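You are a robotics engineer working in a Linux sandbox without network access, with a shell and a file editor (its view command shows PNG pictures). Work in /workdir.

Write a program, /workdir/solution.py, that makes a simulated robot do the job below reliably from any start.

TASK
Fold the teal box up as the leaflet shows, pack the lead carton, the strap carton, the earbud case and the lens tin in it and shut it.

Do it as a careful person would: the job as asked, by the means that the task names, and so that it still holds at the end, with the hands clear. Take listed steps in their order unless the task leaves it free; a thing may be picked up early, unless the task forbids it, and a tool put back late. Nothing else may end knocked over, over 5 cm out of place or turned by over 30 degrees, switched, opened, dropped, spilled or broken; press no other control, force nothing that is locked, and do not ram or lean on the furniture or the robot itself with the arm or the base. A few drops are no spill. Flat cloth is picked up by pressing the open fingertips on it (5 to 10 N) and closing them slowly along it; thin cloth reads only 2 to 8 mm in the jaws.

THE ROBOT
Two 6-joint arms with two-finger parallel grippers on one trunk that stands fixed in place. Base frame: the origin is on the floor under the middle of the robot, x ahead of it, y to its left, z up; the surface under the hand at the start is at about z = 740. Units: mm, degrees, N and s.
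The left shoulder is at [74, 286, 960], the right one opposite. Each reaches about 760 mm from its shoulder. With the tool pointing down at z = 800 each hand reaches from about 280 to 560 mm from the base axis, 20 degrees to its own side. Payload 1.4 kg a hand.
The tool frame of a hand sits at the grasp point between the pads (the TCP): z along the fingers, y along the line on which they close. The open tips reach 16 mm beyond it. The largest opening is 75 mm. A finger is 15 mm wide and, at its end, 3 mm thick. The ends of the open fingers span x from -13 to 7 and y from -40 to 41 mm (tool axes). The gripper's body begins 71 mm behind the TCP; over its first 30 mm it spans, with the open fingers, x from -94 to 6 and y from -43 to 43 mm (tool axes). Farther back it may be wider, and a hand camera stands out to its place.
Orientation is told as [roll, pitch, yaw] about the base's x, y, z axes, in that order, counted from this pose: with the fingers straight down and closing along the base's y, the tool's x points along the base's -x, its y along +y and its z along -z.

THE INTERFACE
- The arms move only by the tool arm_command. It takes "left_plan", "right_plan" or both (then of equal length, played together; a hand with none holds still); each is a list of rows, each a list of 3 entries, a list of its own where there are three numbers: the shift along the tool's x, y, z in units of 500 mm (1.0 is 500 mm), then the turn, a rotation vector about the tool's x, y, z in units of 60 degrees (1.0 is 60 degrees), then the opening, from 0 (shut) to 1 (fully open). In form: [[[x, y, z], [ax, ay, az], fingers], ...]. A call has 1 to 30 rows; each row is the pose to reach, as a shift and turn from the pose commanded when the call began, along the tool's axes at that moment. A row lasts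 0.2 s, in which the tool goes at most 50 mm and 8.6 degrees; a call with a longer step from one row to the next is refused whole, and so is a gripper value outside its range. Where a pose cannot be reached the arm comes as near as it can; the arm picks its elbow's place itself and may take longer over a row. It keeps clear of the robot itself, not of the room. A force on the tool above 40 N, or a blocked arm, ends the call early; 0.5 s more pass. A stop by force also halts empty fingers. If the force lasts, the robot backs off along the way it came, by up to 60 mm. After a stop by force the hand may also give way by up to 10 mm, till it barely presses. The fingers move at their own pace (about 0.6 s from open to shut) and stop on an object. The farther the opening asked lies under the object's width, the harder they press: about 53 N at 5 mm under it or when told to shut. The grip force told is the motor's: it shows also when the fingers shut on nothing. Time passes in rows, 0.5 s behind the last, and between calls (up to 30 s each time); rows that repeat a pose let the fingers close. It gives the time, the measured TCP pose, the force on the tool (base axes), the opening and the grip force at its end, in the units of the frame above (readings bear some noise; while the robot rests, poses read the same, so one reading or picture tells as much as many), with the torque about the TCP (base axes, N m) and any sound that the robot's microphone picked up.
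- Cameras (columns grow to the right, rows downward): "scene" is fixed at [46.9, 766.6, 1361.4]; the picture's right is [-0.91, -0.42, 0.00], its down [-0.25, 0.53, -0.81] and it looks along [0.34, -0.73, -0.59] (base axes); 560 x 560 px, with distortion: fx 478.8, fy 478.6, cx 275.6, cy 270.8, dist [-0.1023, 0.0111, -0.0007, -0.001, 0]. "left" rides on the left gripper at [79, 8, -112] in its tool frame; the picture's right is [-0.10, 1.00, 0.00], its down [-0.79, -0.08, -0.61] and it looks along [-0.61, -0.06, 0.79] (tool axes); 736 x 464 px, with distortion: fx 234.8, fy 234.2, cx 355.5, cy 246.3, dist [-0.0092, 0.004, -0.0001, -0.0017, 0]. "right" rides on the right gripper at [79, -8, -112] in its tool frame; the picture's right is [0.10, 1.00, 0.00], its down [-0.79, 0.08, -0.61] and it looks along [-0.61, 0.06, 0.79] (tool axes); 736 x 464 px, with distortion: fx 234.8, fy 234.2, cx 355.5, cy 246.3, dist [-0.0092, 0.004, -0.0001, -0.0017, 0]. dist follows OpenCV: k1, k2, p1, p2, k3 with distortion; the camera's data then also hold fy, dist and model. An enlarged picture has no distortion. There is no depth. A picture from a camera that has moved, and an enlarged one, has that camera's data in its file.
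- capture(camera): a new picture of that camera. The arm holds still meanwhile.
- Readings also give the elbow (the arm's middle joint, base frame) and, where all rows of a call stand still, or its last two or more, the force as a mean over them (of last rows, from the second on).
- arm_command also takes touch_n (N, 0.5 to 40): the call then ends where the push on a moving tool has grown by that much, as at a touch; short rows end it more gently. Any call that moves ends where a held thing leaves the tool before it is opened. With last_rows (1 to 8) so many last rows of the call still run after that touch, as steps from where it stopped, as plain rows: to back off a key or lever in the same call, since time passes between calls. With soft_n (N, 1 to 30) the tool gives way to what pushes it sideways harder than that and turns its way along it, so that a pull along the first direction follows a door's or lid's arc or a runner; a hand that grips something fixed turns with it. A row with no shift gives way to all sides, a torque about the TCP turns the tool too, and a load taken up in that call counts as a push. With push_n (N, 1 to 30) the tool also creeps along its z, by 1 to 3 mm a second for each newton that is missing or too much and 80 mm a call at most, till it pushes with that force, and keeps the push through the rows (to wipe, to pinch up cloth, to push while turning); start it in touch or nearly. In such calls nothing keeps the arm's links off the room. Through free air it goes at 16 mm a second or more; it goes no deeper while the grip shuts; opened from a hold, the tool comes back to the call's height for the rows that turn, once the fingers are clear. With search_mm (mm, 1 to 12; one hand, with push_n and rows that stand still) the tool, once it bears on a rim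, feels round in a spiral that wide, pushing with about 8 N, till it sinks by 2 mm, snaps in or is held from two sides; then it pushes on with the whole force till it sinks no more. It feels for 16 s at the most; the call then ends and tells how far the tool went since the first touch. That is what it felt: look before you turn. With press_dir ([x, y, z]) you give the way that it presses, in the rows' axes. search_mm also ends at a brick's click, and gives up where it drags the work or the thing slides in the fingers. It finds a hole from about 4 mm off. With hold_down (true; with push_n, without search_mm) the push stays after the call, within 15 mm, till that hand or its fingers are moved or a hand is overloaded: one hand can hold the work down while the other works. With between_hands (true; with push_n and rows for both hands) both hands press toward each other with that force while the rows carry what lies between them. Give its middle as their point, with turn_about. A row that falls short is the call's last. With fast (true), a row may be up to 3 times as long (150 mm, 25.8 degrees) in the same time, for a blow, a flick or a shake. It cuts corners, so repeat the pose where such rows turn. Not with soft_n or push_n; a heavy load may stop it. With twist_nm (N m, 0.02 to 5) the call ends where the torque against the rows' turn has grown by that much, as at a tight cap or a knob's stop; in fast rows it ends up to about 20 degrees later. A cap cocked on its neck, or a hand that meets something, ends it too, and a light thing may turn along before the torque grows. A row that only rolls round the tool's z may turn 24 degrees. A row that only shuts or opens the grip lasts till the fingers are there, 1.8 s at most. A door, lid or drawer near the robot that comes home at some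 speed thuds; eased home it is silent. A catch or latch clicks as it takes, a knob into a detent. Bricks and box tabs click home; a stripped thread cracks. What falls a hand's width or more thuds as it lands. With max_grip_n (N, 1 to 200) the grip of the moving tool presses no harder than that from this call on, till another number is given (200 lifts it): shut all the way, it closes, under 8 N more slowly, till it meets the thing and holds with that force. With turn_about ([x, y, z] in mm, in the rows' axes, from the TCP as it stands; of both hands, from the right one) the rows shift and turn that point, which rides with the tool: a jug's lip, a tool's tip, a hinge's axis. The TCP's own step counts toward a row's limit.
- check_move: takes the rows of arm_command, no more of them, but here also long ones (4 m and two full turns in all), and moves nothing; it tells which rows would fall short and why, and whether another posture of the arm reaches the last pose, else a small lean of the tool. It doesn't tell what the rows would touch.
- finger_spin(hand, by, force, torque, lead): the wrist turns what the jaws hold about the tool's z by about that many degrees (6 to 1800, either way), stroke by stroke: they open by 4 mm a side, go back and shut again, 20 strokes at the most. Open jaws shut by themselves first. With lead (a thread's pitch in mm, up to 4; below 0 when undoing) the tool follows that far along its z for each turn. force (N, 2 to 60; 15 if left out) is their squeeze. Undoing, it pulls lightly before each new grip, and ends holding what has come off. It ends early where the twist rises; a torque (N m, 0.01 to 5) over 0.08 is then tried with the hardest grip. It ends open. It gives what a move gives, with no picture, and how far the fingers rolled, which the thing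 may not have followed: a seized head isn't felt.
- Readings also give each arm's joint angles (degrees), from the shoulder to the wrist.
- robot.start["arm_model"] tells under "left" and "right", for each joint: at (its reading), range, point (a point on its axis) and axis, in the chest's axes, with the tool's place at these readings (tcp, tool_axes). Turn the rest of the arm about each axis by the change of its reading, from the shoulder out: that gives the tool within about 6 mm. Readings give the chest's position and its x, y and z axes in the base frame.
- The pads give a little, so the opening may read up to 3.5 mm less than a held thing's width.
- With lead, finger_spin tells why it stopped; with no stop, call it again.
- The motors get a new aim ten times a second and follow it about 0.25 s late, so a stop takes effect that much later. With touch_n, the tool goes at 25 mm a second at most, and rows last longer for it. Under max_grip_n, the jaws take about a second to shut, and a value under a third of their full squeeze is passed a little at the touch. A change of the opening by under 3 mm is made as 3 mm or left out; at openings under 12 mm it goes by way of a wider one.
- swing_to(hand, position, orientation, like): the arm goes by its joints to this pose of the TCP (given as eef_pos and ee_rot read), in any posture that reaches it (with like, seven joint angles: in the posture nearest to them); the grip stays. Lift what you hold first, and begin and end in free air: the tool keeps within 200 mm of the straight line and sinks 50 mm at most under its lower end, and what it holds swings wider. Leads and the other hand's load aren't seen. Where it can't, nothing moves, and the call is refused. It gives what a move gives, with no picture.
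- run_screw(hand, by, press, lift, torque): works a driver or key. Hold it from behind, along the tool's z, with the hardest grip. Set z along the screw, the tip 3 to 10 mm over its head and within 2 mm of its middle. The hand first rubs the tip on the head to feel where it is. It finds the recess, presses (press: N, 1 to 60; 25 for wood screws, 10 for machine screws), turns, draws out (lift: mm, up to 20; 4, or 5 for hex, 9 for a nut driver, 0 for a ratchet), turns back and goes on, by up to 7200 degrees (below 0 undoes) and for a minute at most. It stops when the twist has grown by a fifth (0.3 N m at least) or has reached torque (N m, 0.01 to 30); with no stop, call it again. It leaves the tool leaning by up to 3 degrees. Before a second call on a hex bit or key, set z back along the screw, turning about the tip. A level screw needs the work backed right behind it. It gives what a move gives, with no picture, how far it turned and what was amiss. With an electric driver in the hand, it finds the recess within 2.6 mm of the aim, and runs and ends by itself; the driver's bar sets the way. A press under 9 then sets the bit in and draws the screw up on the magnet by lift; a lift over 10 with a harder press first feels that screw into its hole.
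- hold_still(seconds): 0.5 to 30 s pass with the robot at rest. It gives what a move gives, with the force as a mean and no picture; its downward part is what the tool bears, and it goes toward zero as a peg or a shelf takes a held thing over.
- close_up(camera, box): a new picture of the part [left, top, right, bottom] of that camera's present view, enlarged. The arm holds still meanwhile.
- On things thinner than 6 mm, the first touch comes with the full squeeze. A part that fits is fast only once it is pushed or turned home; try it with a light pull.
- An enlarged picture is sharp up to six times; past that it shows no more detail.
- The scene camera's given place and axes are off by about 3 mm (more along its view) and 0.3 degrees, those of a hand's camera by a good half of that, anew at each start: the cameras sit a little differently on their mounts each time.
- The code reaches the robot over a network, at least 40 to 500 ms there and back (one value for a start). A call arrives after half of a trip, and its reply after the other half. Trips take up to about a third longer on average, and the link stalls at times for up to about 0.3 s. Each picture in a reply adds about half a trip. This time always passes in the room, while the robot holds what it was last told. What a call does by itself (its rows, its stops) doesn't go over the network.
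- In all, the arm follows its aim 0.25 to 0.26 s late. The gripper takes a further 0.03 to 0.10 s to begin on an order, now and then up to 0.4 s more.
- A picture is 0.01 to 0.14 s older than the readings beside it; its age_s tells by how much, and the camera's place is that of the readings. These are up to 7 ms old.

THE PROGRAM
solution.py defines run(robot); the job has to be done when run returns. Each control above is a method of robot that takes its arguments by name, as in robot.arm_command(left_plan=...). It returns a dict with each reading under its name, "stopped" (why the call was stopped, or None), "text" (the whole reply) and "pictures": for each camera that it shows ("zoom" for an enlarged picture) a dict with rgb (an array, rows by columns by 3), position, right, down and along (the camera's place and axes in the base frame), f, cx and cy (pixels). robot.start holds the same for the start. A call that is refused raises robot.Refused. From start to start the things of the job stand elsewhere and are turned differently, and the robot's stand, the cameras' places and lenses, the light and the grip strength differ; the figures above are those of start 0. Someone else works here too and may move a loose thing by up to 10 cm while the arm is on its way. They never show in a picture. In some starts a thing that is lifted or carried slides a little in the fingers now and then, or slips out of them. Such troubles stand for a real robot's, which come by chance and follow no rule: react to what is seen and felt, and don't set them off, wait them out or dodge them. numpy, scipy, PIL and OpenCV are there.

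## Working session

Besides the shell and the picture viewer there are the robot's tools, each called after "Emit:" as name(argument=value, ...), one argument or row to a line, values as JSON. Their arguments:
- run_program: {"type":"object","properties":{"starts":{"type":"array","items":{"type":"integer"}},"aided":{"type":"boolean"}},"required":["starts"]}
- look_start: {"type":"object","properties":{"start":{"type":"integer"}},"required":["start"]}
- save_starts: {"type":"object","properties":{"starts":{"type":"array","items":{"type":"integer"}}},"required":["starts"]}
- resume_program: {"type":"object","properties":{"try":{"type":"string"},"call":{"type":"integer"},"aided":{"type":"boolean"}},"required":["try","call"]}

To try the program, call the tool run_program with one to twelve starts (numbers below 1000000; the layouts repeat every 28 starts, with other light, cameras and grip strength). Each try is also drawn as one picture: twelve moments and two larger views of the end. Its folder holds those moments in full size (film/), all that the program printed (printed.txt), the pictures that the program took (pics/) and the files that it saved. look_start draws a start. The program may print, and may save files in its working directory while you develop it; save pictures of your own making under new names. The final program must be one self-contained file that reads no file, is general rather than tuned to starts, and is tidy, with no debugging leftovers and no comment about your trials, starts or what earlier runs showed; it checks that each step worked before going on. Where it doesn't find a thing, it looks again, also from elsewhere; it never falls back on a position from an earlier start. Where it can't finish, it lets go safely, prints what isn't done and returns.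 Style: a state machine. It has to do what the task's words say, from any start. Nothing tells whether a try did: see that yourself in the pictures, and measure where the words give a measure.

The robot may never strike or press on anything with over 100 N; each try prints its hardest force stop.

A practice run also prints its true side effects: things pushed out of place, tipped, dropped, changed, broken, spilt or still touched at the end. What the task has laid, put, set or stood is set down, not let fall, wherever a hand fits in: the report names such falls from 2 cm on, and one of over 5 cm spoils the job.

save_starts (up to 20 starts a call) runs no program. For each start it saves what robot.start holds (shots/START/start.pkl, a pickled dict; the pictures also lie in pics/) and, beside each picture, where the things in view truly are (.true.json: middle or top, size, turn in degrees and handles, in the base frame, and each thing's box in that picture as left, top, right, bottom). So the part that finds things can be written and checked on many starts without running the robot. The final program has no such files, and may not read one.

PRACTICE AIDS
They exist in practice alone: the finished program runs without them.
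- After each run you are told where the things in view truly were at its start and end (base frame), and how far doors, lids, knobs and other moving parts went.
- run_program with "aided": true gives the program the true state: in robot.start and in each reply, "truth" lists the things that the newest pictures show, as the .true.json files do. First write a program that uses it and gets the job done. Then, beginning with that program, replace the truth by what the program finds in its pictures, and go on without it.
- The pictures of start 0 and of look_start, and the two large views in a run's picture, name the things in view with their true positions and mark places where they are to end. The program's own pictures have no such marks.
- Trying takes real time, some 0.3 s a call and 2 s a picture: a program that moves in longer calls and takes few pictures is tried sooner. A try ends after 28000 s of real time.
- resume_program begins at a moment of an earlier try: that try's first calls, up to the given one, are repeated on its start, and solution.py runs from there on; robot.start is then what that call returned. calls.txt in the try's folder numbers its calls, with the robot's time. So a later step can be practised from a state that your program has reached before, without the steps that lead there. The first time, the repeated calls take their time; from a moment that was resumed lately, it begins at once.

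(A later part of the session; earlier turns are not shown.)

```bash
cd /workdir && cat src/d_bench* src/h_job* src/g_shut*
```

```text
# ---------------------------------------------------------------- the bench

KEPT = 0.585            # share of a fold that a crease keeps
SETTING = 6.0           # seconds that it takes to set
CLEAR = 120.0           # height at which the fingertips pass over the walls
GRIND = 0.45            # friction of the card on the table

# Joint angles at which a hand's camera sees the middle of the table, each time from another side.
POSTURES = {
    "left": ((50, 20, 105, 15, 115, 100), (35, 35, 60, 65, 85, 75), (-10, 10, 105, 60, 50, 35),
             (-15, 5, 105, 55, 70, -10), (45, 5, 130, 50, 125, -75)),
    "right": ((55, 25, 95, 30, 115, 20), (10, 5, 125, 15, 60, -15), (10, 20, 100, 30, 55, -40),
              (5, 25, 95, 40, 50, -20), (-5, 20, 125, 70, 40, 35)),
}


def leaning(camera_side, lean=0.0):
    """Fingers down, the camera on the given side, and the hand leaning to that side."""
    return tool(heading(camera_side) - 180, -lean)


def finger(tip, R, side, gap, push=ZERO):
    """The way point that puts the fingertip on the given side of the hand at tip."""
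    half = R[:, 1] * np.sign(R[:, 1] @ side) * gap / 2
    return At(tip - half, R, gap, push, half)


def drawn_back(at, length):
    return at._replace(tip=at.tip - at.R[:, 2] * length)


class Bench:
    """The arms, and what is known of the table, the box and the things."""

    def __init__(self, robot):
        self.arms = Arms(robot)
        self.left, self.right = self.arms.left, self.arms.right
        self.scene = Picture(robot.start["pictures"]["scene"])
        self.edge = None            # x of the table's near edge
        self.box = Frame(t=W * TABLE_Z)
        self.angles = dict.fromkeys(HINGES, 0.0)
        self.back_set = False
        self.things = {}
        self.packed = set()

    def panel(self, name, **angles):
        """Where a panel is in the box's frame, with these hinges at other angles."""
        return panel_frames(WORLD, {**self.angles, **angles})[name]

    def in_box(self, at):
        """A way point of the base frame, in the box's frame."""
        return at._replace(tip=self.box.inverse()(at.tip), R=self.box.R.T @ at.R)

    def tip(self, arm):
        return arm.aim_in(self.box).t

    def own_side(self, arm):
        return V * np.sign(self.box.R[1, 1]) * (1 if arm is self.left else -1)

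    def choose(self, arm, plan, options):
        """The first option for which the arm reaches all of the plan's way points."""
        for option in options:
            if arm.reaches(self.box, plan(option)):
                return option
        raise Trouble(f"the {arm.name} hand cannot reach the place")

    # ---- moving

    def move(self, arm, *way, **options):
        self.arms.move(self.box, {arm: way}, **options)

    def wait(self, seconds=SETTING):
        self.arms.call("hold_still", seconds=seconds)

    def drawn_in(self, arm, at):
        """The way point, moved towards the shoulder or away from it as far as the arm needs."""
        home = unit((self.box.inverse()(arm.chain.points[0]) - at.tip) * (1, 1, 0))
        shift = self.choose(arm, lambda shift: [at._replace(tip=at.tip + home * shift)],
                            (0, 15, -15, 30, -30, 45, -45, 60, 80, 100))
        return at._replace(tip=at.tip + home * shift)

    def rise(self, arm, height=CLEAR):
        now = arm.aim_in(self.box)
        if now.t[2] < height - 10:
            self.move(arm, At(push=ZERO), self.drawn_in(arm, At(now.t + W * (height - now.t[2]), now.R)), speed=25)

    def travel(self, arm, at, height=CLEAR):
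        """Up, over and down to a way point."""
        self.rise(arm, height)
        above = at._replace(tip=at.tip + W * max(height - at.tip[2], 0))
        self.arms.swing(self.box, {arm: self.drawn_in(arm, above)})
        self.move(arm, at)

    def park(self, *arms):
        """Take the arms up and away, the higher hand first."""
        for arm in sorted(arms, key=lambda arm: -self.tip(arm)[2]):
            if np.abs(arm.aim - PARKED).max() > 1:
                self.rise(arm)
                self.arms.play({arm: arm.by_joints(PARKED, arm.gap)})

    def let_all_go(self):
        """Open both hands where they are, draw them back and park them."""
        for arm in (self.right, self.left):
            arm.start_over()
            now = arm.aim_in(self.box)
            if arm.opening > 25 and arm.squeeze > 10:
                self.attempt(self.move, arm, At(now.t * (1, 1, 0) + W * 8), speed=8)
            if arm.opening > 0.5:
                self.attempt(self.move, arm, *[At(gap=min(OPEN, arm.opening + 22))] * 4, max_grip_n=200)
            now = arm.aim_in(self.box)
            if now.t[2] < 260:
                self.attempt(self.move, arm, drawn_back(At(now.t + W * 8, now.R), 50), speed=12)
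                self.attempt(self.rise, arm, 230)
            self.attempt(self.arms.play, {arm: arm.by_joints(PARKED, arm.gap)})
            self.attempt(self.arms.anchor, arm)

    def attempt(self, action, *arguments, **options):
        try:
            action(*arguments, **options)
        except Trouble:
            self.left.start_over()
            self.right.start_over()

    # ---- looking

    def overview(self, middle, reach):
        """An enlarged picture of the scene camera that takes in a part of the table."""
        self.park(self.left, self.right)
        corners = self.scene.project(middle + vec(*reach) * list(product((-1, 1), (-1, 1), (0, 1))))
        low, high = np.maximum(corners.min(0), 0), np.minimum(corners.max(0), self.scene.width)
        half = (high - low).max() / 2
        centre = np.clip((low + high) / 2, half, self.scene.width - half)
        return self.arms.picture("scene", [*(centre - half), *(centre + half)])

    def view_from(self, arm, x, y):
        """A picture of that hand, from high over a place on the table."""
        at = At(vec(x, y, TABLE_Z + 245), leaning(arm.chain.points[0] - vec(x, y, 0), 15), OPEN)
        self.travel(arm, self.drawn_in(arm, self.in_box(at)))
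        return self.arms.picture(arm.name)

    def locate(self, ranges={}):
        """Find the box afresh, and the angles of the hinges given; the hands' cameras stand in for the scene's."""
        self.park(self.left, self.right)
        self.scene = self.arms.picture("scene")
        yaws = range(0, 360, 45) if self.edge is None else self.box.yaw + vec(0, -35, 35)
        for arm, place in ((None, None), (self.left, (340, 160)), (self.right, (340, -90))):
            picture = self.view_from(arm, *place) if arm else self.scene
            self.park(self.left, self.right)
            pose, merit = find_box(picture, self.angles, ranges, yaws)
            if merit > 0.4:
                fit = measure_box(picture if arm else self.overview(pose(V * 50), (170, 240, 60)), pose, self.angles, ranges)
                if fit.share > 0.5:
                    self.box = fit.pose.laid_flat()
                    self.angles = {**fit.angles, **(LOCKED if fit.angles["front"] > UPRIGHT else {})}
                    return fit.pose
        raise Trouble("the box is not to be seen")

    def look(self, arm, ranges={}):
        """Find the box, and the angles of the hinges given, in a picture of that hand."""
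        fit = measure_box(self.arms.picture(arm.name), self.box.laid_flat(), self.angles, ranges)
        if fit.matched < 40 or fit.share < 0.5:
            raise Trouble(f"the {arm.name} hand does not see the box as expected")
        self.box = fit.pose
        self.angles.update({name: fit.angles[name] for name in ranges})

    def calibrate(self):
        """Find how far the joints and the scene camera are off, from pictures of the flat blank."""
        before, views = self.locate(), []
        for k, arm in enumerate((self.left, self.right)):
            for posture in POSTURES[arm.name]:
                self.arms.play({arm: arm.by_joints(vec(*posture), 0.0)})
                fit = measure_box(self.arms.picture(arm.name), self.box, self.angles, {}, ROUGH)
                if fit.matched > 100 and fit.share > 0.7:
                    views.append((k, arm.chain, arm.joints - arm.chain.offsets, arm.tip_in(fit.pose) @ Frame(t=-W * TIP)))
            self.park(arm)
        seen = self.locate()
        if apart(before, seen)[0] > 4 or min(sum(view[0] == k for view in views) for k in (0, 1)) < 3:
            raise Trouble("the pictures of the blank do not agree")

        def box_at(shift):
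            return Frame.on_table(*(vec(*seen.t[:2], seen.yaw) + shift))

        def misses(values):
            parts = [values / np.r_[[2.0] * 12, 8, 8, 1]]
            for k, chain, joints, tcp in views:
                reckoned, sighted = chain.forward(joints + values[6 * k:6 * k + 6])[0], box_at(values[12:]) @ tcp
                parts += [reckoned.t - sighted.t, 4 * to_rotvec(reckoned.R @ sighted.R.T)]
            return np.concatenate(parts)

        best = least_squares(misses, np.zeros(15), loss="soft_l1")
        note("calibrated", len(views), best.x, np.sqrt(np.mean(best.fun[15:] ** 2)))
        self.left.chain.offsets, self.right.chain.offsets = best.x[:6], best.x[6:12]
        self.arms.scene_correction = box_at(best.x[12:]) @ seen.inverse() @ self.arms.scene_correction

    # ---- holding and shifting the box

    @staticmethod
    def check_grip(arm, thickness=CARD):
        if not -2.0 < arm.opening - thickness < 3.5 or arm.opening < 1:
            raise Trouble(f"the {arm.name} hand has not got the card between its pads")

    def bear_down(self, arm, at, force):
        """Press with that force where the hand stands; the readings correct the first guess."""
        self.move(arm, *[at._replace(push=-W * push) for push in (0, 0, 1, 2, 3.5, force * 0.8)], speed=3)
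        force = force * 0.8 + np.clip(force - arm.force[2], -8, 8)
        self.move(arm, At(push=-W * force, lever=at.lever))
        return force

    def press_on(self, arm, at, force):
        """Come down on the card along the fingers, and press; returns the force told."""
        self.travel(arm, drawn_back(at, 90), 100)
        self.look(arm)
        self.move(arm, at._replace(tip=at.tip + W * 12))
        return self.bear_down(arm, at, force)

    def hold(self, arm, spot, force, leans=(22, 27, 32, 16, 10)):
        """Hold the box down at a spot with the shut fingers; returns the force told."""
        def way(lean):
            at = At(spot + W * (CARD + 6 * sin(lean)), leaning(self.own_side(arm), lean), 0.0)
            return at, drawn_back(at, 90)

        return self.press_on(arm, way(self.choose(arm, way, leans))[0], force)

    def against(self, arm, way, holder, force, **options):
        """Lead one hand along the way while the holder takes up its push."""
        counter = [At(push=-W * force - 0.5 * at.push * (1, 1, 0)) for at in way]
        self.arms.move(self.box, {arm: way, holder: counter}, **options)

    def slide(self, goal):
        """Slide the flat blank to a place, with the fingertips on its bottom; it does not turn that way."""
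        arm, follows = self.left, 0.7       # the share of the hand's way that the card goes along
        for _ in range(5):
            start, distance = self.box.t, np.linalg.norm(goal - self.box.t)
            if distance < 18:
                return
            shift = self.box.R.T @ unit(goal - start) * min(distance / follows, 130)
            home = unit(self.box.inverse()(arm.chain.points[0]) * (1, 1, 0))

            def way(option):
                nearer, lean, bearing = option
                on = At(V * 25 + home * nearer + W * (CARD + 6 * sin(lean)), leaning(turn(W, bearing) @ home, lean), 0.0)
                return [on._replace(tip=on.tip + step) for step in (ZERO, shift, W * 80, shift + W * 80)]

            on, end = way(self.choose(arm, way, product((0, 40), (15, 25, 5, 33), (0, 30, -30))))[:2]
            down = self.press_on(arm, on, 10)
            self.move(arm, At(push=unit(shift) * GRIND * 10 - W * down), At(end.tip), At(push=-W * down), At(push=ZERO), speed=12)
            self.locate()
            follows = np.clip(np.linalg.norm(self.box.t - start) / np.linalg.norm(shift), 0.5, 1)
        raise Trouble("the blank does not slide to its place")

    def on_the_way(self, at, goal):
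        """Way points for a hand that holds the box and brings it to a pose."""
        count = int(max(vec(*apart(self.box, goal)) / (40, 12))) + 1
        steps = [self.box.inverse() @ between(self.box, goal, share) for share in np.arange(1, count + 1) / count]
        return [At(step(at.tip), step.R @ at.R, push=ZERO) for step in steps]

    def carry(self, arm, goal):
        """Bring the box to a pose over the table, by what the hand has in its grip."""
        held = arm.aim_in(self.box)
        self.move(arm, *self.on_the_way(At(held.t, held.R), goal), speed=12, spin=4)
        self.box = goal
        self.arms.settle(arm)


# -------------------------------------------------------- the state machine

def look_round(bench):
    """Find the box and the table's near edge."""
    bench.calibrate()
    bench.locate()
    table = bench.scene.from_above(Frame.on_table(500, 150, 0), (400, 350))
    covered = table(bench.scene.tints()["wood"] | (bench.scene.teal > 0.25)).mean(0)
    bench.edge = 100 + np.argmax(covered > 0.35)
    note("edge", bench.edge)


# What a state does, how its work is told to be done, the hinges to measure after it, and the states that it builds on.
State = namedtuple("State", "action done ranges needs", defaults=({}, ()))
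LID = {"back": (10, 92), "lid": (-10, 100)}


def beyond(name, angle):
    return lambda bench: bench.angles[name] > angle


def side_state(name):
    ears = {name.replace("side", end + " ear"): (-45, 15) for end in ("front", "back")}
    return State(lambda bench: fold_side(bench, name), beyond(name, STANDS), {name: (0, 120), **ears})


def ear_state(name, side):
    return State(lambda bench: fold_ear(bench, name), beyond(name, STANDS - 6), {name: (-45, 120)}, [side])


def wing_state(name):
    return State(lambda bench: fold_wing(bench, name), beyond(name, 74), {"back": (20, 60), name: (-10, 110)}, ["raise the back wall"])


STATES = {
    "find the box": State(look_round, lambda bench: bench.edge is not None),
    "turn the box round": State(turn_round, lambda bench: not turning(bench), {"right side": (0, 100)}),
    "fold the near side wall": side_state("left side"),
    "fold the far side wall": side_state("right side"),
    "turn the near back ear in": ear_state("left back ear", "fold the near side wall"),
    "turn the far back ear in": ear_state("right back ear", "fold the far side wall"),
    "turn the near front ear in": ear_state("left front ear", "fold the near side wall"),
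    "turn the far front ear in": ear_state("right front ear", "fold the far side wall"),
    "fold the front wall": State(raise_front, beyond("front", 30), {"front": (0, 70), "inner": (-10, 70)}),
    "lock the front wall": State(lock_front, lambda bench: bench.angles["front"] > UPRIGHT and bench.arms.clicks >= 2,
                                 {"front": (0, 94), "inner": (0, 140)}, ["fold the front wall"]),
    "crease the back wall": State(crease_back, beyond("back", 20), {"back": (0, 60)}, ["lock the front wall"]),
    "raise the back wall": State(raise_back, lambda bench: bench.back_set and bench.angles["back"] > 25,
                                 {"back": (0, 70), "lid": (-10, 30)}, ["crease the back wall"]),
    "fold the near wing": wing_state("left wing"),
    "fold the far wing": wing_state("right wing"),
    "fold the flap": State(fold_flap, beyond("flap", 42), {"back": (15, 60), "flap": (-10, 90)}, ["raise the back wall"]),
    "pack the things": State(pack, lambda bench: len(bench.packed) == len(THINGS)),
    "shut the lid": State(shut, lambda bench: bench.angles["back"] + bench.angles["lid"] > 174, {**LID, "flap": (10, 90)},
                          ["fold the flap"]),
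}
TRIES = 7


def following(bench, name):
    """After a state: the next one that is not done; else an earlier one that has come undone, or the same again."""
    names = list(STATES)
    candidates = names[names.index(name):] if STATES[name].done(bench) else [*STATES[name].needs, name]
    return next((other for other in candidates if not STATES[other].done(bench)), None)


def carry_out(bench, name):
    """Go from state to state. Each ends with the hands clear and with a look at what it has done."""
    tries = Counter()
    while name and tries[name] < TRIES:
        tries[name] += 1
        try:
            try:
                STATES[name].action(bench)
                bench.park(bench.left, bench.right)
            except Trouble as trouble:
                print(f"Trouble in '{name}': {trouble}.")
                bench.let_all_go()
            bench.locate(STATES[name].ranges)
            name = following(bench, name)
        except Trouble as trouble:
            print(f"Trouble after '{name}': {trouble}.")
            bench.let_all_go()
    if name:
        names = list(STATES)
        print("Not done: " + ", ".join(names[names.index(name):]) + ".")
    else:
        print("The box is folded, packed and shut.")


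def run(robot):
    carry_out(Bench(robot), "find the box")


# ----------------------------------------------------------------- shutting

POKING = turn(U, 62) @ leaning(NEAR, 15)      # the right hand, pointing at the front wall from outside
OUTLOOK = At(vec(0, -135, 100), POKING, 0.0, ZERO)
READY = 65.0                                  # the lid's angle at which its flap is pushed in over the front wall
SPREAD = 72.0


def saddle(bench, lid, push, brace=0.0, off=2.0):
    """The way point for the open left hand, with one fingertip on the lid and one behind the back wall."""
    frame = bench.panel("lid", back=90, lid=lid)
    top = frame(V * (129.7 + 50))
    slope = np.degrees(np.arcsin((79 + off - top[1]) / SPREAD))
    at = finger(top, turn(U, slope - 90) @ leaning(NEAR, 30), -V, SPREAD, frame.R[:, 2] * push - V * brace)
    return at._replace(lever=at.lever * (push - brace) / (push + brace))


def on_flap(bench, lid, flap, push=0.0, off=0.0):
    """The way point for the right hand's shut fingertips on the outside of the flap."""
    return At(bench.panel("flap", back=88, lid=lid, flap=flap)(vec(0, 272.6 + 28, -2 - off)), POKING, 0.0, V * push)


def swing_lid_over(bench):
    """The left hand brings the lid over the box, while the right one keeps the box from sliding."""
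    arm, stop = bench.left, bench.right
    go_behind_lid(bench, 66)
    bench.travel(stop, OUTLOOK)
    bench.look(stop)
    bench.move(stop, At(vec(0, -100, 44)))
    bench.arms.settle(stop)
    bench.move(stop, At(vec(0, -81, 44)), speed=4)
    back, lid = bench.angles["back"], bench.angles["lid"]
    way, counter = [], []
    for b, l, distance, slope, push in ((0, 0, 66, 22, 0), (60, 14, 60, 25, 1.5), (75, 18, 55, 28, 2.5), (90, 25, 52, 32, 2.5)):
        b, l = max(b, back), max(l, lid)
        at = behind_lid(bench, b, l, distance, slope, push)
        way.append(at._replace(push=at.push - W * 0.2 * push))
        counter.append(At(push=V * push * sin(b + l)))
    bench.arms.move(bench.box, {arm: way, stop: counter}, speed=6)
    at = saddle(bench, max(25, lid), 2.5, off=16)
    bench.move(arm, *[finger(at.tip + at.lever, at.R, -V, SPREAD * share, at.push) for share in (0.25, 0.5, 0.75, 1)], speed=5)
    stops = [(max(l, lid), *rest) for l, *rest in ((40, 2.5, 0, 12), (52, 2.2, 0, 7), (57, 1.8, 0.5, 2))]
    bench.arms.move(bench.box, {arm: [saddle(bench, *stop) for stop in stops],
                                stop: [At(push=V * push * cos(l)) for l, push, *_ in stops]}, speed=4)
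    bench.move(stop, At(vec(0, -125, 50), push=ZERO), OUTLOOK)
    bench.angles.update(back=88, lid=READY)
    return stops[-1][0]


def set_lid(bench, told):
    """Raise or lower the lid till its flap hangs just over the front wall; returns the angle told for that."""
    for _ in range(4):
        bench.look(bench.right, {"lid": (45, 86), "flap": (30, 76)})
        miss = READY - bench.angles["lid"]
        if abs(miss) < 3:
            return told
        told += 0.9 * miss
        bench.move(bench.left, saddle(bench, told, 1.8, 0.5), speed=3)
        bench.angles["lid"] = READY
    raise Trouble("the lid does not come to the right height")


def tuck_flap(bench, told):
    """Push the flap in over the front wall while the lid comes down; returns whether it is inside."""
    arm, holder = bench.right, bench.left
    lid, flap = bench.angles["lid"], bench.angles["flap"]
    stops = ((lid, flap, 0), (lid + 0.5, 72, 1.5), (lid + 1, 88, 3), (68, 104, 4.5), (73, 104, 4.5), (78, 102, 4.5))
    bench.move(arm, on_flap(bench, lid, flap, off=10))
    bench.arms.settle(arm)
    bench.arms.move(bench.box, {
        holder: [saddle(bench, l + told - lid, 1.8 + 0.3 * max(l - 68, 0), 0.5 + 0.7 * push) for l, _, push in stops],
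        arm: [on_flap(bench, *stop) for stop in stops]}, speed=3)
    bench.arms.move(bench.box, {holder: [saddle(bench, 80 + told - lid, 4, 1)],
                                arm: [At(bench.tip(arm) + vec(0, -30, 25), push=ZERO)]}, speed=6)
    bench.move(arm, OUTLOOK)
    bench.angles.update(lid=80, flap=80)
    bench.look(arm, {"lid": (66, 98), "flap": (30, 100)})
    return bench.angles["flap"] > 74


def shut(bench):
    arm = bench.left
    stand_tray(bench)
    told = swing_lid_over(bench)
    for _ in range(4):
        told = set_lid(bench, told)
        if tuck_flap(bench, told):
            break
        bench.move(arm, saddle(bench, told, 1.8, 0.5), speed=3)
        bench.angles.update(lid=READY, flap=55)
    else:
        raise Trouble("the flap does not go in")
    bench.move(arm, saddle(bench, 85 + told - READY, 8, 1), saddle(bench, 90 + told - READY, 14, 1), speed=4)
    bench.wait()
    bench.move(arm, At(push=ZERO), At(bench.tip(arm) + vec(0, 40, 50)))
    bench.rise(arm, 200)
    bench.angles.update(back=88, lid=93, flap=84)
    bench.wait(3)
```

```bash
cd /workdir && sed -n 1,300p src/e_folds*
```

```text
# -------------------------------------------------------------------- folds

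NEAR = -U               # the box's side that faces the robot while it is folded

STANDS = 76.0           # angle from which a side wall or an ear counts as folded

# Where the box stands for each step (x, y, turn), for a table's edge at each x of EDGES.
EDGES = (210, 300, 350)
STANCES = {
    "left side": ((390, 160, 30), (469, 160, 30), (507, 160, 40)),
    "right side": ((380, 160, 30), (385, 160, 30), (444, 160, 40)),
    "back ears": ((375, 130, -5), (378, 130, -5), (408, 135, -3)),
    "front ears": ((376, 25, -15), (380, 25, -15), (400, 10, -16)),
    "front": ((380, 22, -7), (380, 22, -7), (402, 22, -7)),
    "lid": ((420, -40, 0),) * 3,
    "left wing": ((495, -45, 25),) * 3,
    "right wing": ((440, -30, 32),) * 3,
}
BLANK_STANCES = list(STANCES)[:5]       # in these the front wall still lies on the table
BLANK = np.concatenate(card_outlines(dict.fromkeys(HINGES, 0.0)))


def stance(bench, name):
    return Frame.on_table(*(np.interp(bench.edge, EDGES, values) for values in zip(*STANCES[name])))


def short_of_leaflet(bench, pose):
    """The pose, drawn towards the robot till the flat blank keeps off the back of the table."""
    limit = max(595, bench.edge + 355, bench.box(BLANK)[:, 0].max())
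    return Frame(t=-U * max(pose(BLANK)[:, 0].max() - limit, 0)) @ pose


def set_up(bench, name):
    """Make room, and bring the box to where a step needs it, by a side wall that stands."""
    goal = stance(bench, name)

    def way(option):
        grip = side_grip(*option)
        return [grip.at(back=55), grip.at(), *bench.on_the_way(grip.at(), goal)[::-1], bench.on_the_way(grip.at(back=55), goal)[-1]]

    def side_grip(wall, lean, side):
        return Grip(bench, wall, PANELS[wall].hinge + PANELS[wall].outward * 36, PANELS[wall].outward, V * side, lean)

    clear_way(bench)
    for _ in range(3):
        distance, angle = apart(bench.box, goal)
        if distance < 13 and angle < 4:
            return
        walls = [wall for wall in ("left side", "right side") if bench.angles[wall] > STANDS - 6]
        grip = side_grip(*bench.choose(bench.left, way, product(walls, (10, 20, 0, 30), (1, -1))))
        grasp(bench, bench.left, grip)
        bench.carry(bench.left, goal)
        let_go(bench, bench.left, grip, {})
        bench.locate()
    raise Trouble("the box does not come to its place")


def around(bench, spread, *names):
    """Ranges about the angles that these hinges are thought to have."""
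    return {name: (bench.angles[name] - spread, bench.angles[name] + spread) for name in names}


class Grip:
    """A hold on a panel by its two faces, given as it would be on the flat blank."""

    def __init__(self, bench, name, spot, come_from, camera_side, lean):
        self.bench, self.name = bench, name
        z = -come_from * cos(lean) - camera_side * sin(lean)
        x = camera_side * cos(lean) - come_from * sin(lean)
        self.frame = Frame(np.array([x, np.cross(z, x), z]).T, vec(*spot[:2], CARD / 2))

    def at(self, angles={}, gap=0.0, push=ZERO, back=0.0):
        """The way point for these angles of the hinges, drawn back along the fingers."""
        frame = self.bench.panel(self.name, **angles) @ self.frame
        return At(frame(-W * back), frame.R, gap, push)

    def ready(self, angles={}, back=0.0):
        """The way point for open fingers about the panel as it stands, with the hand turned as for these angles."""
        return drawn_back(self.at(angles, 44.0)._replace(tip=self.at().tip), back)


class Flap:
    """A panel that lies on the table, with the place on its free edge where a hand takes it."""

    def __init__(self, hinges, edge, camera_side):
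        self.hinges, self.name, self.camera_side = hinges, list(hinges)[-1], camera_side   # hinges: shares of a bend
        root = PANELS[list(hinges)[0]]
        self.edge, self.out, self.axis = vec(*edge[:2], 0), root.outward, root.axis
        self.length = (self.edge - root.hinge) @ self.out

    def bent(self, angle):
        return {name: angle * share for name, share in self.hinges.items()}

    def angle(self, bench):
        return sum(bench.angles[name] for name in self.hinges)

    def edge_at(self, bench, angle):
        return bench.panel(self.name, **self.bent(angle))(self.edge)

    def measure(self, bench, arm, low, high):
        others = self.angle(bench) - bench.angles[self.name]
        bench.look(arm, {self.name: (low - others, high - others)})
        bench.angles.update(self.bent(self.angle(bench)))


def pinch_up(bench, arm, flap):
    """Raise a flap's edge: one fingertip holds the card down, the other takes the edge up."""
    length, out = flap.length, flap.out
    wide = min(OPEN, length + 23)

    def outer(roll, gap, height=0.0, force=0.0, share=1.0):
        at = finger(flap.edge + out * 7 + W * (height + 6 * sin(lean)),
                    turn(flap.axis, roll) @ leaning(flap.camera_side, lean), out, gap, -W * force)
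        return at._replace(lever=at.lever * share)

    def inner(roll, force, gap=length - 8, share=1.0):
        tip = flap.edge - out * (span - 7) + W * (CARD + 6 * sin(lean) + 3 * sin(max(roll, 0)))
        at = finger(tip, turn(flap.axis, roll) @ leaning(flap.camera_side, lean), -out, span, -W * force)
        return at._replace(gap=gap, lever=at.lever * share)

    span = length + 16
    for top, lean in product((36, 32, 28, 24, 20), (0, 6, 12, 18, 24)):
        if arm.reaches(bench.box, [outer(-3, wide, 60), outer(-6, wide, force=9), inner(-2, 23), inner(top, 23)]):
            break
    else:
        raise Trouble(f"the {arm.name} hand cannot reach the edge of the {flap.name}")
    bench.travel(arm, outer(-3, wide, 60))
    bench.look(arm)
    bench.move(arm, outer(-3, wide, 9))
    bench.arms.settle(arm)
    bench.bear_down(arm, outer(-3, wide, share=0), 9)
    bench.move(arm, outer(-3, length + 7, force=9, share=0), outer(-6, length + 7, force=9),
               outer(-6, span, force=9), outer(-2, span, force=9, share=0))
    force = bench.bear_down(arm, inner(-2, 0, span, 0.7), 23)
    bench.move(arm, *[inner(-2, force, share=0.7)] * 4, inner(0, force), inner(5, force), spin=2, max_grip_n=9)
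    note("squeeze", top, lean, arm.opening - length, arm.squeeze, arm.force)
    span = arm.opening
    if span > length - 4:
        bench.move(arm, inner(7, force), inner(top, force), spin=2, max_grip_n=15)
        note("rolled", arm.opening - length, arm.squeeze, arm.force)
        bench.wait()
        bench.move(arm, inner(top * KEPT, force), spin=4)
    bench.move(arm, At(gap=wide, push=-W * 8), At(push=ZERO), max_grip_n=200)
    bench.move(arm, At(bench.tip(arm) + out * 8 + W * 25), outer(0, wide, 70))
    bench.angles.update(flap.bent(top * KEPT))
    flap.measure(bench, arm, 0, 50)


def take(bench, arm, flap, tilt, lean):
    """Close the fingers on a raised flap while rising with it, till it lies between the pads."""
    start = flap.angle(bench) - 1
    R = turn(flap.axis, -tilt) @ leaning(flap.camera_side, lean)
    down = turn(flap.axis, -tilt) @ -W
    bite = min((flap.edge_at(bench, start)[2] - 6 * sin(abs(lean)) * cos(tilt) - 0.5) / cos(tilt), 14)
    wide = min(OPEN, flap.length * cos(start + tilt) + 16)

    def at(angle, gap, force=np.interp(start + tilt, (15, 45), (13, 4)), shift=ZERO):
        tip = flap.edge_at(bench, angle) + down * bite + shift
        return finger(tip, R, flap.out, gap, -W * force)._replace(lever=ZERO)

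    bench.travel(arm, at(start, wide, 0, flap.out * 6 + W * 60))
    bench.look(arm)
    bench.move(arm, at(start, wide, 0, flap.out * 6 + W * 12))
    bench.arms.settle(arm)
    way, angle = [at(start, wide, 2, flap.out * 6), at(start, wide - 10)], start
    for gap in np.arange(wide - 14, 12, -3.5):
        way.append(at(angle, gap))
        angle = max(start, np.degrees(np.arctan2(bite, gap) + np.arcsin(CARD / np.hypot(bite, gap))) - tilt)
    way += [at(min(angle + 5, 90 - tilt), 0.0)] * 3 + [at(90 - tilt, 0.0, 4)]
    bench.move(arm, *way, speed=4)
    note("taken", bite, arm.opening, arm.squeeze, arm.force)
    bench.check_grip(arm)
    bench.angles.update(flap.bent(90 - tilt))
    return Grip(bench, flap.name, flap.edge - flap.out * bite, flap.out, flap.camera_side, lean)


def grasp(bench, arm, grip, angles={}, back=55.0):
    """Come at a standing panel along the fingers, and close them on it."""
    bench.travel(arm, grip.ready(angles, back))
    bench.look(arm)
    close_on(bench, arm, grip, angles)


def close_on(bench, arm, grip, angles):
    bench.move(arm, grip.ready(angles, 42), grip.ready(angles))
    bench.arms.settle(arm)
    bench.move(arm, *[grip.ready(angles)._replace(gap=0.0)] * 3, grip.at(angles), speed=8)
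    bench.check_grip(arm)


def let_go(bench, arm, grip, angles, back=55.0, gap=30.0):
    """Follow the card as it springs back to these angles, open, and draw back."""
    bench.angles.update(angles)
    bench.move(arm, grip.at(), grip.at(gap=gap), grip.at(gap=gap), spin=5, speed=8)
    bench.move(arm, grip.at(gap=gap, back=back))


def get_hold_of(bench, arm, flap):
    """Raise a flap's edge till a finger can get under it."""
    for _ in range(6):
        if flap.angle(bench) >= 11:
            return
        pinch_up(bench, arm, flap)
    raise Trouble(f"the edge of the {flap.name} does not come up")


def lay_over(bench, arm, grip, flap, hand_top, goal):
    """Fold a gripped wall inwards as far as the hand turns, then on with one finger, and come back."""
    name = flap.name
    radius = (grip.frame.t - PANELS[name].hinge) @ flap.out

    def force(angle):
        down = min(24, 6.0 * angle / (radius * (max(-cos(angle), 0) + 0.25 * sin(angle))))
        return -(W + 0.22 * flap.out) * down

    def tight(angle, share):
        return grip.at({name: angle}, push=force(angle) * share)

    def loose(angle):
        back = turn(flap.axis, angle) @ -W
        return finger(grip.at({name: angle}).tip + back * CARD / 2, grip.at({name: hand_top}).R, back, 14, force(angle))

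    first = bench.angles[name]
    bench.move(arm, *[tight(a, np.interp(a, (first, 110), (0.3, 1))) for a in np.linspace(first, hand_top, 6)[1:]], spin=4)
    bench.move(arm, *[loose(a) for a in np.linspace(hand_top + 4, goal, 5)], loose(goal), speed=3)
    miss = (arm.tip_in(bench.box).t - bench.tip(arm))[2]
    bench.move(arm, loose(goal)._replace(push=force(goal) - W * miss))
    bench.wait()
    bench.move(arm, *[loose(a) for a in np.linspace(goal, hand_top, 4)[1:]], *[tight(hand_top, 0.7)] * 2, speed=4)
    bench.move(arm, *[tight(a, np.interp(a, (90, hand_top), (0.1, 0.7))) for a in np.linspace(hand_top, 90, 4)[1:]], spin=5)


def side_flap(name, camera_side):
    wall = PANELS[name]
    return Flap({name: 1.0}, wall.hinge + wall.outward * wall.length + camera_side * 25, camera_side)


def take_options(bench, flap, tilt, lean):
    """Way points that stand for those of taking a flap."""
    R = turn(flap.axis, -tilt) @ leaning(flap.camera_side, lean)
    return [At(flap.edge - flap.out * 25, R, push=-W * 13), At(flap.edge - flap.out * 25 + W * 70, R)]


def turning(bench):
    """The poses through which the blank goes, anticlockwise, till its lid points to the left."""
    yaws = np.linspace(bench.box.yaw % 360, 348, 9)[1:] if abs(bench.box.yaw) > 60 else ()
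    return [short_of_leaflet(bench, Frame.on_table(max(400, bench.edge + 150), 170, yaw)) for yaw in yaws]


def turn_round(bench):
    """Turn a blank whose lid points to the right, by the side wall that faces the robot."""
    arm, flap, poses = bench.left, side_flap("right side", -V), turning(bench)

    def way(option):
        held = Grip(bench, flap.name, flap.edge - flap.out * 10, flap.out, -V, option[1]).at({flap.name: 98})
        return take_options(bench, flap, *option) + [bench.on_the_way(held, pose)[-1] for pose in poses]

    clear_way(bench)
    get_hold_of(bench, arm, flap)
    grip = take(bench, arm, flap, *bench.choose(arm, way, product((15, 8, 0), (0, -8, -16, 8))))
    bench.angles[flap.name] = 98
    bench.move(arm, grip.at(push=ZERO))
    for pose in poses:
        bench.carry(arm, pose)
    let_go(bench, arm, grip, {}, gap=44.0)
    bench.angles[flap.name] *= KEPT


def fold_side(bench, name):
    """Stand a side wall up."""
    arm, flap, goal = bench.left, side_flap(name, V), stance(bench, name)

    def way(option):
        hand_top, tilt, lean = option
        grip = Grip(bench, name, flap.edge - flap.out * 10, flap.out, V, lean)
        return [bench.on_the_way(grip.at({name: hand_top}), goal)[-1], *take_options(bench, flap, tilt, lean)]

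    if name == "right side":
        set_up(bench, name)
    else:
        clear_way(bench)
        edge = np.clip(bench.box(flap.edge), (max(300, bench.edge + 30), 60, 0), (370, 240, TABLE_Z))
        bench.slide(short_of_leaflet(bench, Frame(bench.box.R, edge - bench.box.R @ flap.edge)).t)
    get_hold_of(bench, arm, flap)
    hand_top, tilt, lean = bench.choose(arm, way, product((135, 130, 125, 120), (15, 8, 0), (0, 8, 16, 24)))
    note("side", hand_top, tilt, lean)
    grip = take(bench, arm, flap, tilt, lean)
    if max(vec(*apart(bench.box, goal)) / (15, 5)) > 1:
        bench.carry(arm, goal)
    lay_over(bench, arm, grip, flap, hand_top, 155)
    let_go(bench, arm, grip, {name: 90, **{name.replace("side", end + " ear"): -20 for end in ("front", "back")}})


def twist_plan(bench, arm, name, spot, come_from, goal):
    """The grip with which the hand turns a standing panel farthest towards the goal, and its first and last angle."""
    angle, outward = bench.angles[name], PANELS[name].outward
    plans = []
    for lean, ahead, camera_side in product((0, 10, -10, 20), (0, 15, 28), (outward, -outward)):
```

```bash
cd /workdir && sed -n 300,570p src/e_folds*
```

```text
    for lean, ahead, camera_side in product((0, 10, -10, 20), (0, 15, 28), (outward, -outward)):
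        grip = Grip(bench, name, spot, come_from, camera_side, lean)
        first = last = angle + np.clip(goal - angle, -ahead, ahead)
        if arm.reaches(bench.box, [grip.ready({name: first}, 50), grip.ready({name: first}), grip.at({name: first})]):
            for further in np.linspace(first, goal, int(abs(goal - first) / 8) + 2)[1:]:
                if not arm.reaches(bench.box, [grip.at({name: further})]):
                    break
                last = further
            if last == goal:
                return grip, first, last
            plans.append((grip, first, last))
    if not plans:
        raise Trouble(f"the {arm.name} hand cannot reach the {name}")
    return min(plans, key=lambda plan: abs(goal - plan[2]))


def twist(bench, arm, grip, first, last):
    """Turn a gripped panel on its crease, let the crease set, and let the panel go."""
    name, rest = grip.name, max(last * KEPT, first)
    note(name, first, last)
    bench.move(arm, *[grip.at({name: angle}) for angle in np.linspace(first, last, 12)], grip.at({name: last}))
    bench.wait()
    bench.check_grip(arm)
    bench.move(arm, *[grip.at({name: angle}) for angle in np.linspace(last, rest, 6)])
    let_go(bench, arm, grip, {name: rest}, back=50)


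def fold_ear(bench, name):
    """Turn an ear inwards; the other hand holds the box."""
    ear, end = PANELS[name], name.split()[1]
    side = PANELS[ear.parent]
    arm, holder, spot = (bench.right, bench.left, V * 200) if end == "front" else (bench.left, bench.right, vec(15, -160, 0))
    set_up(bench, end + " ears")
    bench.hold(holder, spot, 12)
    for _ in range(2):
        if bench.angles[name] < STANDS + 4:
            grip, first, last = twist_plan(bench, arm, name, side.hinge + side.outward * 26 + ear.outward * 110, side.outward, 150)
            grasp(bench, arm, grip, {name: first}, back=50)
            twist(bench, arm, grip, first, last)


ROLL_OVER = Flap({"top": 0.2, "inner": 0.8}, vec(0, -187.5), NEAR)


def hold_by_back(bench):
    return bench.hold(bench.left, V * 110, 20, leans=(30, 35, 25, 20))


def raise_front(bench):
    """Fold the front wall up by the edge of its roll-over."""
    arm, holder, flap = bench.right, bench.left, ROLL_OVER

    def hinges(front, slope):
        return {"front": front, **flap.bent(slope - front)}

    def way(option):
        top, lean = option
        return take_options(bench, flap, 15, lean) + [
            Grip(bench, "inner", flap.edge - flap.out * 12, flap.out, NEAR, lean).at(hinges(90, top))]

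    def at(front, slope, push, down):
        point = grip.at(hinges(front, slope), push=V * push - W * down)
        return point._replace(lever=bench.panel("front", front=front)(PANELS["top"].hinge) - point.tip)

    set_up(bench, "front")
    get_hold_of(bench, arm, flap)
    force = hold_by_back(bench)
    top, lean = bench.choose(arm, way, product((110, 105, 100, 95), (0, 8, 16, 24)))
    note("front", top, lean)
    grip = take(bench, arm, flap, 15, lean)
    up = [at(a, np.interp(a, (0, 45), (75, top)), np.interp(a, (0, 35), (0, 6)), 4) for a in range(9, 91, 9)]
    bench.against(arm, up, holder, force, speed=4, spin=3)
    bench.wait(5)
    down = [at(a, top - (90 - a) * 0.6, np.interp(a, (53, 90), (0, 4)), 2) for a in (80, 70, 60, 53)]
    bench.against(arm, down, holder, force, speed=5, spin=4)
    let_go(bench, arm, grip, hinges(53, top - 22))
    bench.angles.update(front=43, top=8, inner=33)


# front wall, its top, inner wall, the finger's distance from the crease, the hand's tilt, its opening, its push
ROLL = ((62, 6, 40, 38, 20, 56, 1.5), (75, 8, 50, 38, 20, 56, 3), (83, 11, 62, 38, 20, 56, 3), (88, 15, 75, 38, 20, 56, 4),
        (90, 15, 95, 38, 15, 52, 5), (90, 15, 110, 39, 8, 46, 6), (90, 18, 125, 41, 0, 40, 6))


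def roll_over(bench, arm, along):
    """Push the inner wall over the ears and down, with the front wall between the open fingers."""
    def rolling(front, top, inner, radius, tilt, gap, push, off=0.0):
        frame = bench.panel("inner", front=front, top=top, inner=inner)
        return finger(frame(along + V * (-136.3 - radius) - W * (off + 1.5)), turn(U, tilt) @ leaning(NEAR, -10),
                      V, gap, frame.R[:, 2] * push)

    now = [bench.angles["front"], *ROLL_OVER.bent(ROLL_OVER.angle(bench)).values()]
    bench.travel(arm, rolling(*now, 60, 20, 56, 0, 15))
    bench.look(arm)
    bench.move(arm, rolling(*now, 38, 20, 56, 0, 12))
    bench.arms.settle(arm)
    bench.move(arm, rolling(*now, 38, 20, 56, 0), *[rolling(*np.maximum(now, stop[:3]), *stop[3:]) for stop in ROLL],
               speed=5, spin=3)


def lock_front(bench):
    """Roll the inner wall in, and press the double wall down till its tabs click home."""
    arm, along, R = bench.right, NEAR * 65, leaning(NEAR, -25)

    def astride_wall(v, height, gap, push, lever=ZERO):
        return At(along + vec(0, v, height), R, gap, -W * push, lever)

    set_up(bench, "front")
    hold_by_back(bench)
    if bench.angles["front"] < UPRIGHT:
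        bench.arms.clicks = 0
        roll_over(bench, arm, along)
        bench.angles.update(front=55, top=20, inner=80)
        bench.move(arm, astride_wall(-66, 26, 30.0, 5), speed=4)
    else:
        bench.travel(arm, astride_wall(-73.4, 90, 36.0, 0))
        bench.look(arm)
        bench.move(arm, astride_wall(-73.4, 26, 36.0, 0), speed=10)
    bench.move(arm, *[astride_wall(-73.4, 26, 0.0, 0)] * 5, speed=4)
    note("pinched", arm.opening)
    bench.wait(3)
    bench.move(arm, *[At(gap=13.0)] * 3)
    for push in (14, 20, 24, 27, 30, 30, 30):
        if bench.arms.clicks < 2:
            bench.move(arm, *[astride_wall(-73.4, 15, 13.0, push, R @ vec(-85, 0, -87))] * 4, speed=3)
            bench.move(arm, *[At(gap=0.0)] * 5, *[At(gap=13.0)] * 5)
            note("press", push, arm.tip_in(bench.box).t, arm.force, arm.opening, bench.arms.clicks)
    bench.move(arm, astride_wall(-73.4, 22, 13.0, 0), At(gap=26.0), At(), astride_wall(-73.4, 90, 26.0, 0))
    if bench.arms.clicks:
        bench.angles.update(LOCKED)


def on_front(gap=0.0, lean=15, along=0.0):
    """The way point for a hold on the locked front wall."""
    return At(vec(along, -73.4, 26), leaning(NEAR, lean), gap, ZERO)


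def take_front(bench, arm, at):
    bench.travel(arm, drawn_back(at._replace(gap=40.0), 70))
    bench.look(arm)
    bench.move(arm, drawn_back(at._replace(gap=40.0), 45), at._replace(gap=40.0))
    bench.arms.settle(arm)
    bench.move(arm, *[at] * 4)
    bench.check_grip(arm, 9.0)


def leave_front(bench, arm, at):
    bench.move(arm, at, at._replace(gap=40.0), At(), At(), drawn_back(at._replace(gap=40.0), 70))


def present(bench, name):
    """Have the right hand hold the box by its front wall, where a step needs it."""
    arm = bench.right
    clear_way(bench)
    take_front(bench, arm, on_front())
    bench.carry(arm, stance(bench, name))
    bench.move(arm, At(push=-W * 10))
    bench.check_grip(arm, 9.0)


def hands_off(bench):
    bench.park(bench.left)
    leave_front(bench, bench.right, on_front())


def stand_tray(bench):
    """Have the box stand where it is packed and shut, with the hands free."""
    distance, angle = apart(bench.box, stance(bench, "lid"))
    if distance > 22 or angle > 7:
        present(bench, "lid")
        hands_off(bench)
        bench.locate()


def crease_back(bench):
    """Tip the tray over the back wall's crease, so that the lid comes off the table."""
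    arm, hinge = bench.left, PANELS["back"].hinge

    def tipped(at, angle, push=0.0):
        frame = Frame.about(hinge, turn(U, -angle)) @ Frame(at.R, at.tip)
        return At(frame.t, frame.R, at.gap, -W * push, hinge - frame.t)

    def way(option):
        at = on_front(0.0, *option)
        return drawn_back(at, 70), at, tipped(at, 40), tipped(at, 80)

    set_up(bench, "front")
    at = on_front(0.0, *bench.choose(arm, way, product((15, 20, 25, 10), (-20, -40))))
    take_front(bench, arm, at)
    bench.move(arm, *[tipped(at, a, 1 + a * 0.11) for a in range(8, 81, 8)], speed=12, spin=4)
    bench.wait()
    bench.move(arm, *[tipped(at, a, max(0, (a - 45) / 4)) for a in range(70, -1, -10)], speed=14, spin=5)
    leave_front(bench, arm, at)
    bench.angles["back"] = 33


def behind_lid(bench, back, lid, distance, slope, push=0.0, off=0.0):
    """The way point for the shut fingertips on the lid's outside, that far from its crease."""
    frame = bench.panel("lid", back=back, lid=lid)
    return At(frame(vec(0, 129.7 + distance, -3 - off)), turn(U, slope - 90) @ leaning(NEAR, 30), 0.0, frame.R[:, 2] * push)


def go_behind_lid(bench, distance):
    """Bring the left hand's fingertips close behind the lid."""
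    arm, near = bench.left, behind_lid(bench, bench.angles["back"], bench.angles["lid"], distance, 21, off=16)
    away = drawn_back(near, 165 - distance / 2)
    bench.travel(arm, bench.drawn_in(arm, away._replace(tip=away.tip + V * 20)), 210)
    bench.move(arm, drawn_back(near, 60), near)


def raise_back(bench):
    """Stand the back wall up by the lid, and let its crease set."""
    arm = bench.left
    present(bench, "lid")
    go_behind_lid(bench, 120)
    back, lid = bench.angles["back"], bench.angles["lid"]
    way = [(back, lid, 120, 21, 0), (50, 5, 110, 22, 1), (70, 15, 80, 25, 2), (80, 21, 60, 28, 3), (90, 26, 48, 30, 3.5)]
    bench.move(arm, *[behind_lid(bench, *stop) for stop in way], speed=10)
    bench.wait()
    way = [(70, 20, 70, 25, 1), (50, 15, 100, 22, 0), (35, 8, 120, 21, 0)]
    bench.move(arm, *[behind_lid(bench, *stop) for stop in way], speed=14)
    bench.move(arm, drawn_back(behind_lid(bench, *way[-1]), 100))
    bench.angles.update(back=44, lid=10)
    bench.back_set = True
    bench.rise(arm, 250)
    hands_off(bench)


def off_lid_edge(bench, grip, angles, gap):
    """The way point in front of a grip on the lid's edge, as far from it as the arm reaches."""
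    def way(option):
        return [grip.at(angles, gap, back=option[0])._replace(tip=grip.at(angles, back=option[0]).tip + NEAR * option[1])]

    return way(bench.choose(bench.left, way, product((110, 95, 80, 65, 50), (0, 20, -20))))[0]


def take_lid_edge(bench, grip, angles):
    """Close the left hand on a panel that hangs on the lid."""
    arm = bench.left
    bench.arms.swing(bench.box, {arm: off_lid_edge(bench, grip, angles, 44.0)})
    close_on(bench, arm, grip, angles)


def fold_wing(bench, name):
    """Turn one of the lid's wings in, so far that it will slip inside the side wall."""
    arm = bench.left
    present(bench, name)
    for _ in range(2):
        if bench.angles[name] < 82:
            grip, first, last = twist_plan(bench, arm, name, PANELS[name].outward * 120 + V * 238, V, 152)
            take_lid_edge(bench, grip, {name: first})
            twist(bench, arm, grip, first, last)
            bench.move(arm, off_lid_edge(bench, grip, {}, 30.0))
    hands_off(bench)


def fold_flap(bench):
    """Crease the lid's flap so far only that it will still press on the inner wall."""
    arm, grip, names = bench.left, Grip(bench, "flap", vec(0, 300), V, NEAR, 20), ("back", "lid", "flap")
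    present(bench, "lid")
    take_lid_edge(bench, grip, {})
    first, last, rest = vec(*[bench.angles[name] for name in names]), vec(22, 3, 104), vec(34, 9, 57)
    bench.move(arm, *[grip.at(dict(zip(names, stop))) for stop in np.linspace(first, last, 7)[1:]], speed=15)
    bench.wait(5)
    bench.move(arm, *[grip.at(dict(zip(names, stop))) for stop in np.linspace(last, rest, 4)[1:]])
    let_go(bench, arm, grip, dict(zip(names, rest)), back=40, gap=36.0)
    bench.move(arm, At(bench.tip(arm) + vec(-30, 70, 30), turn(U, -45) @ grip.at().R))
    hands_off(bench)
```

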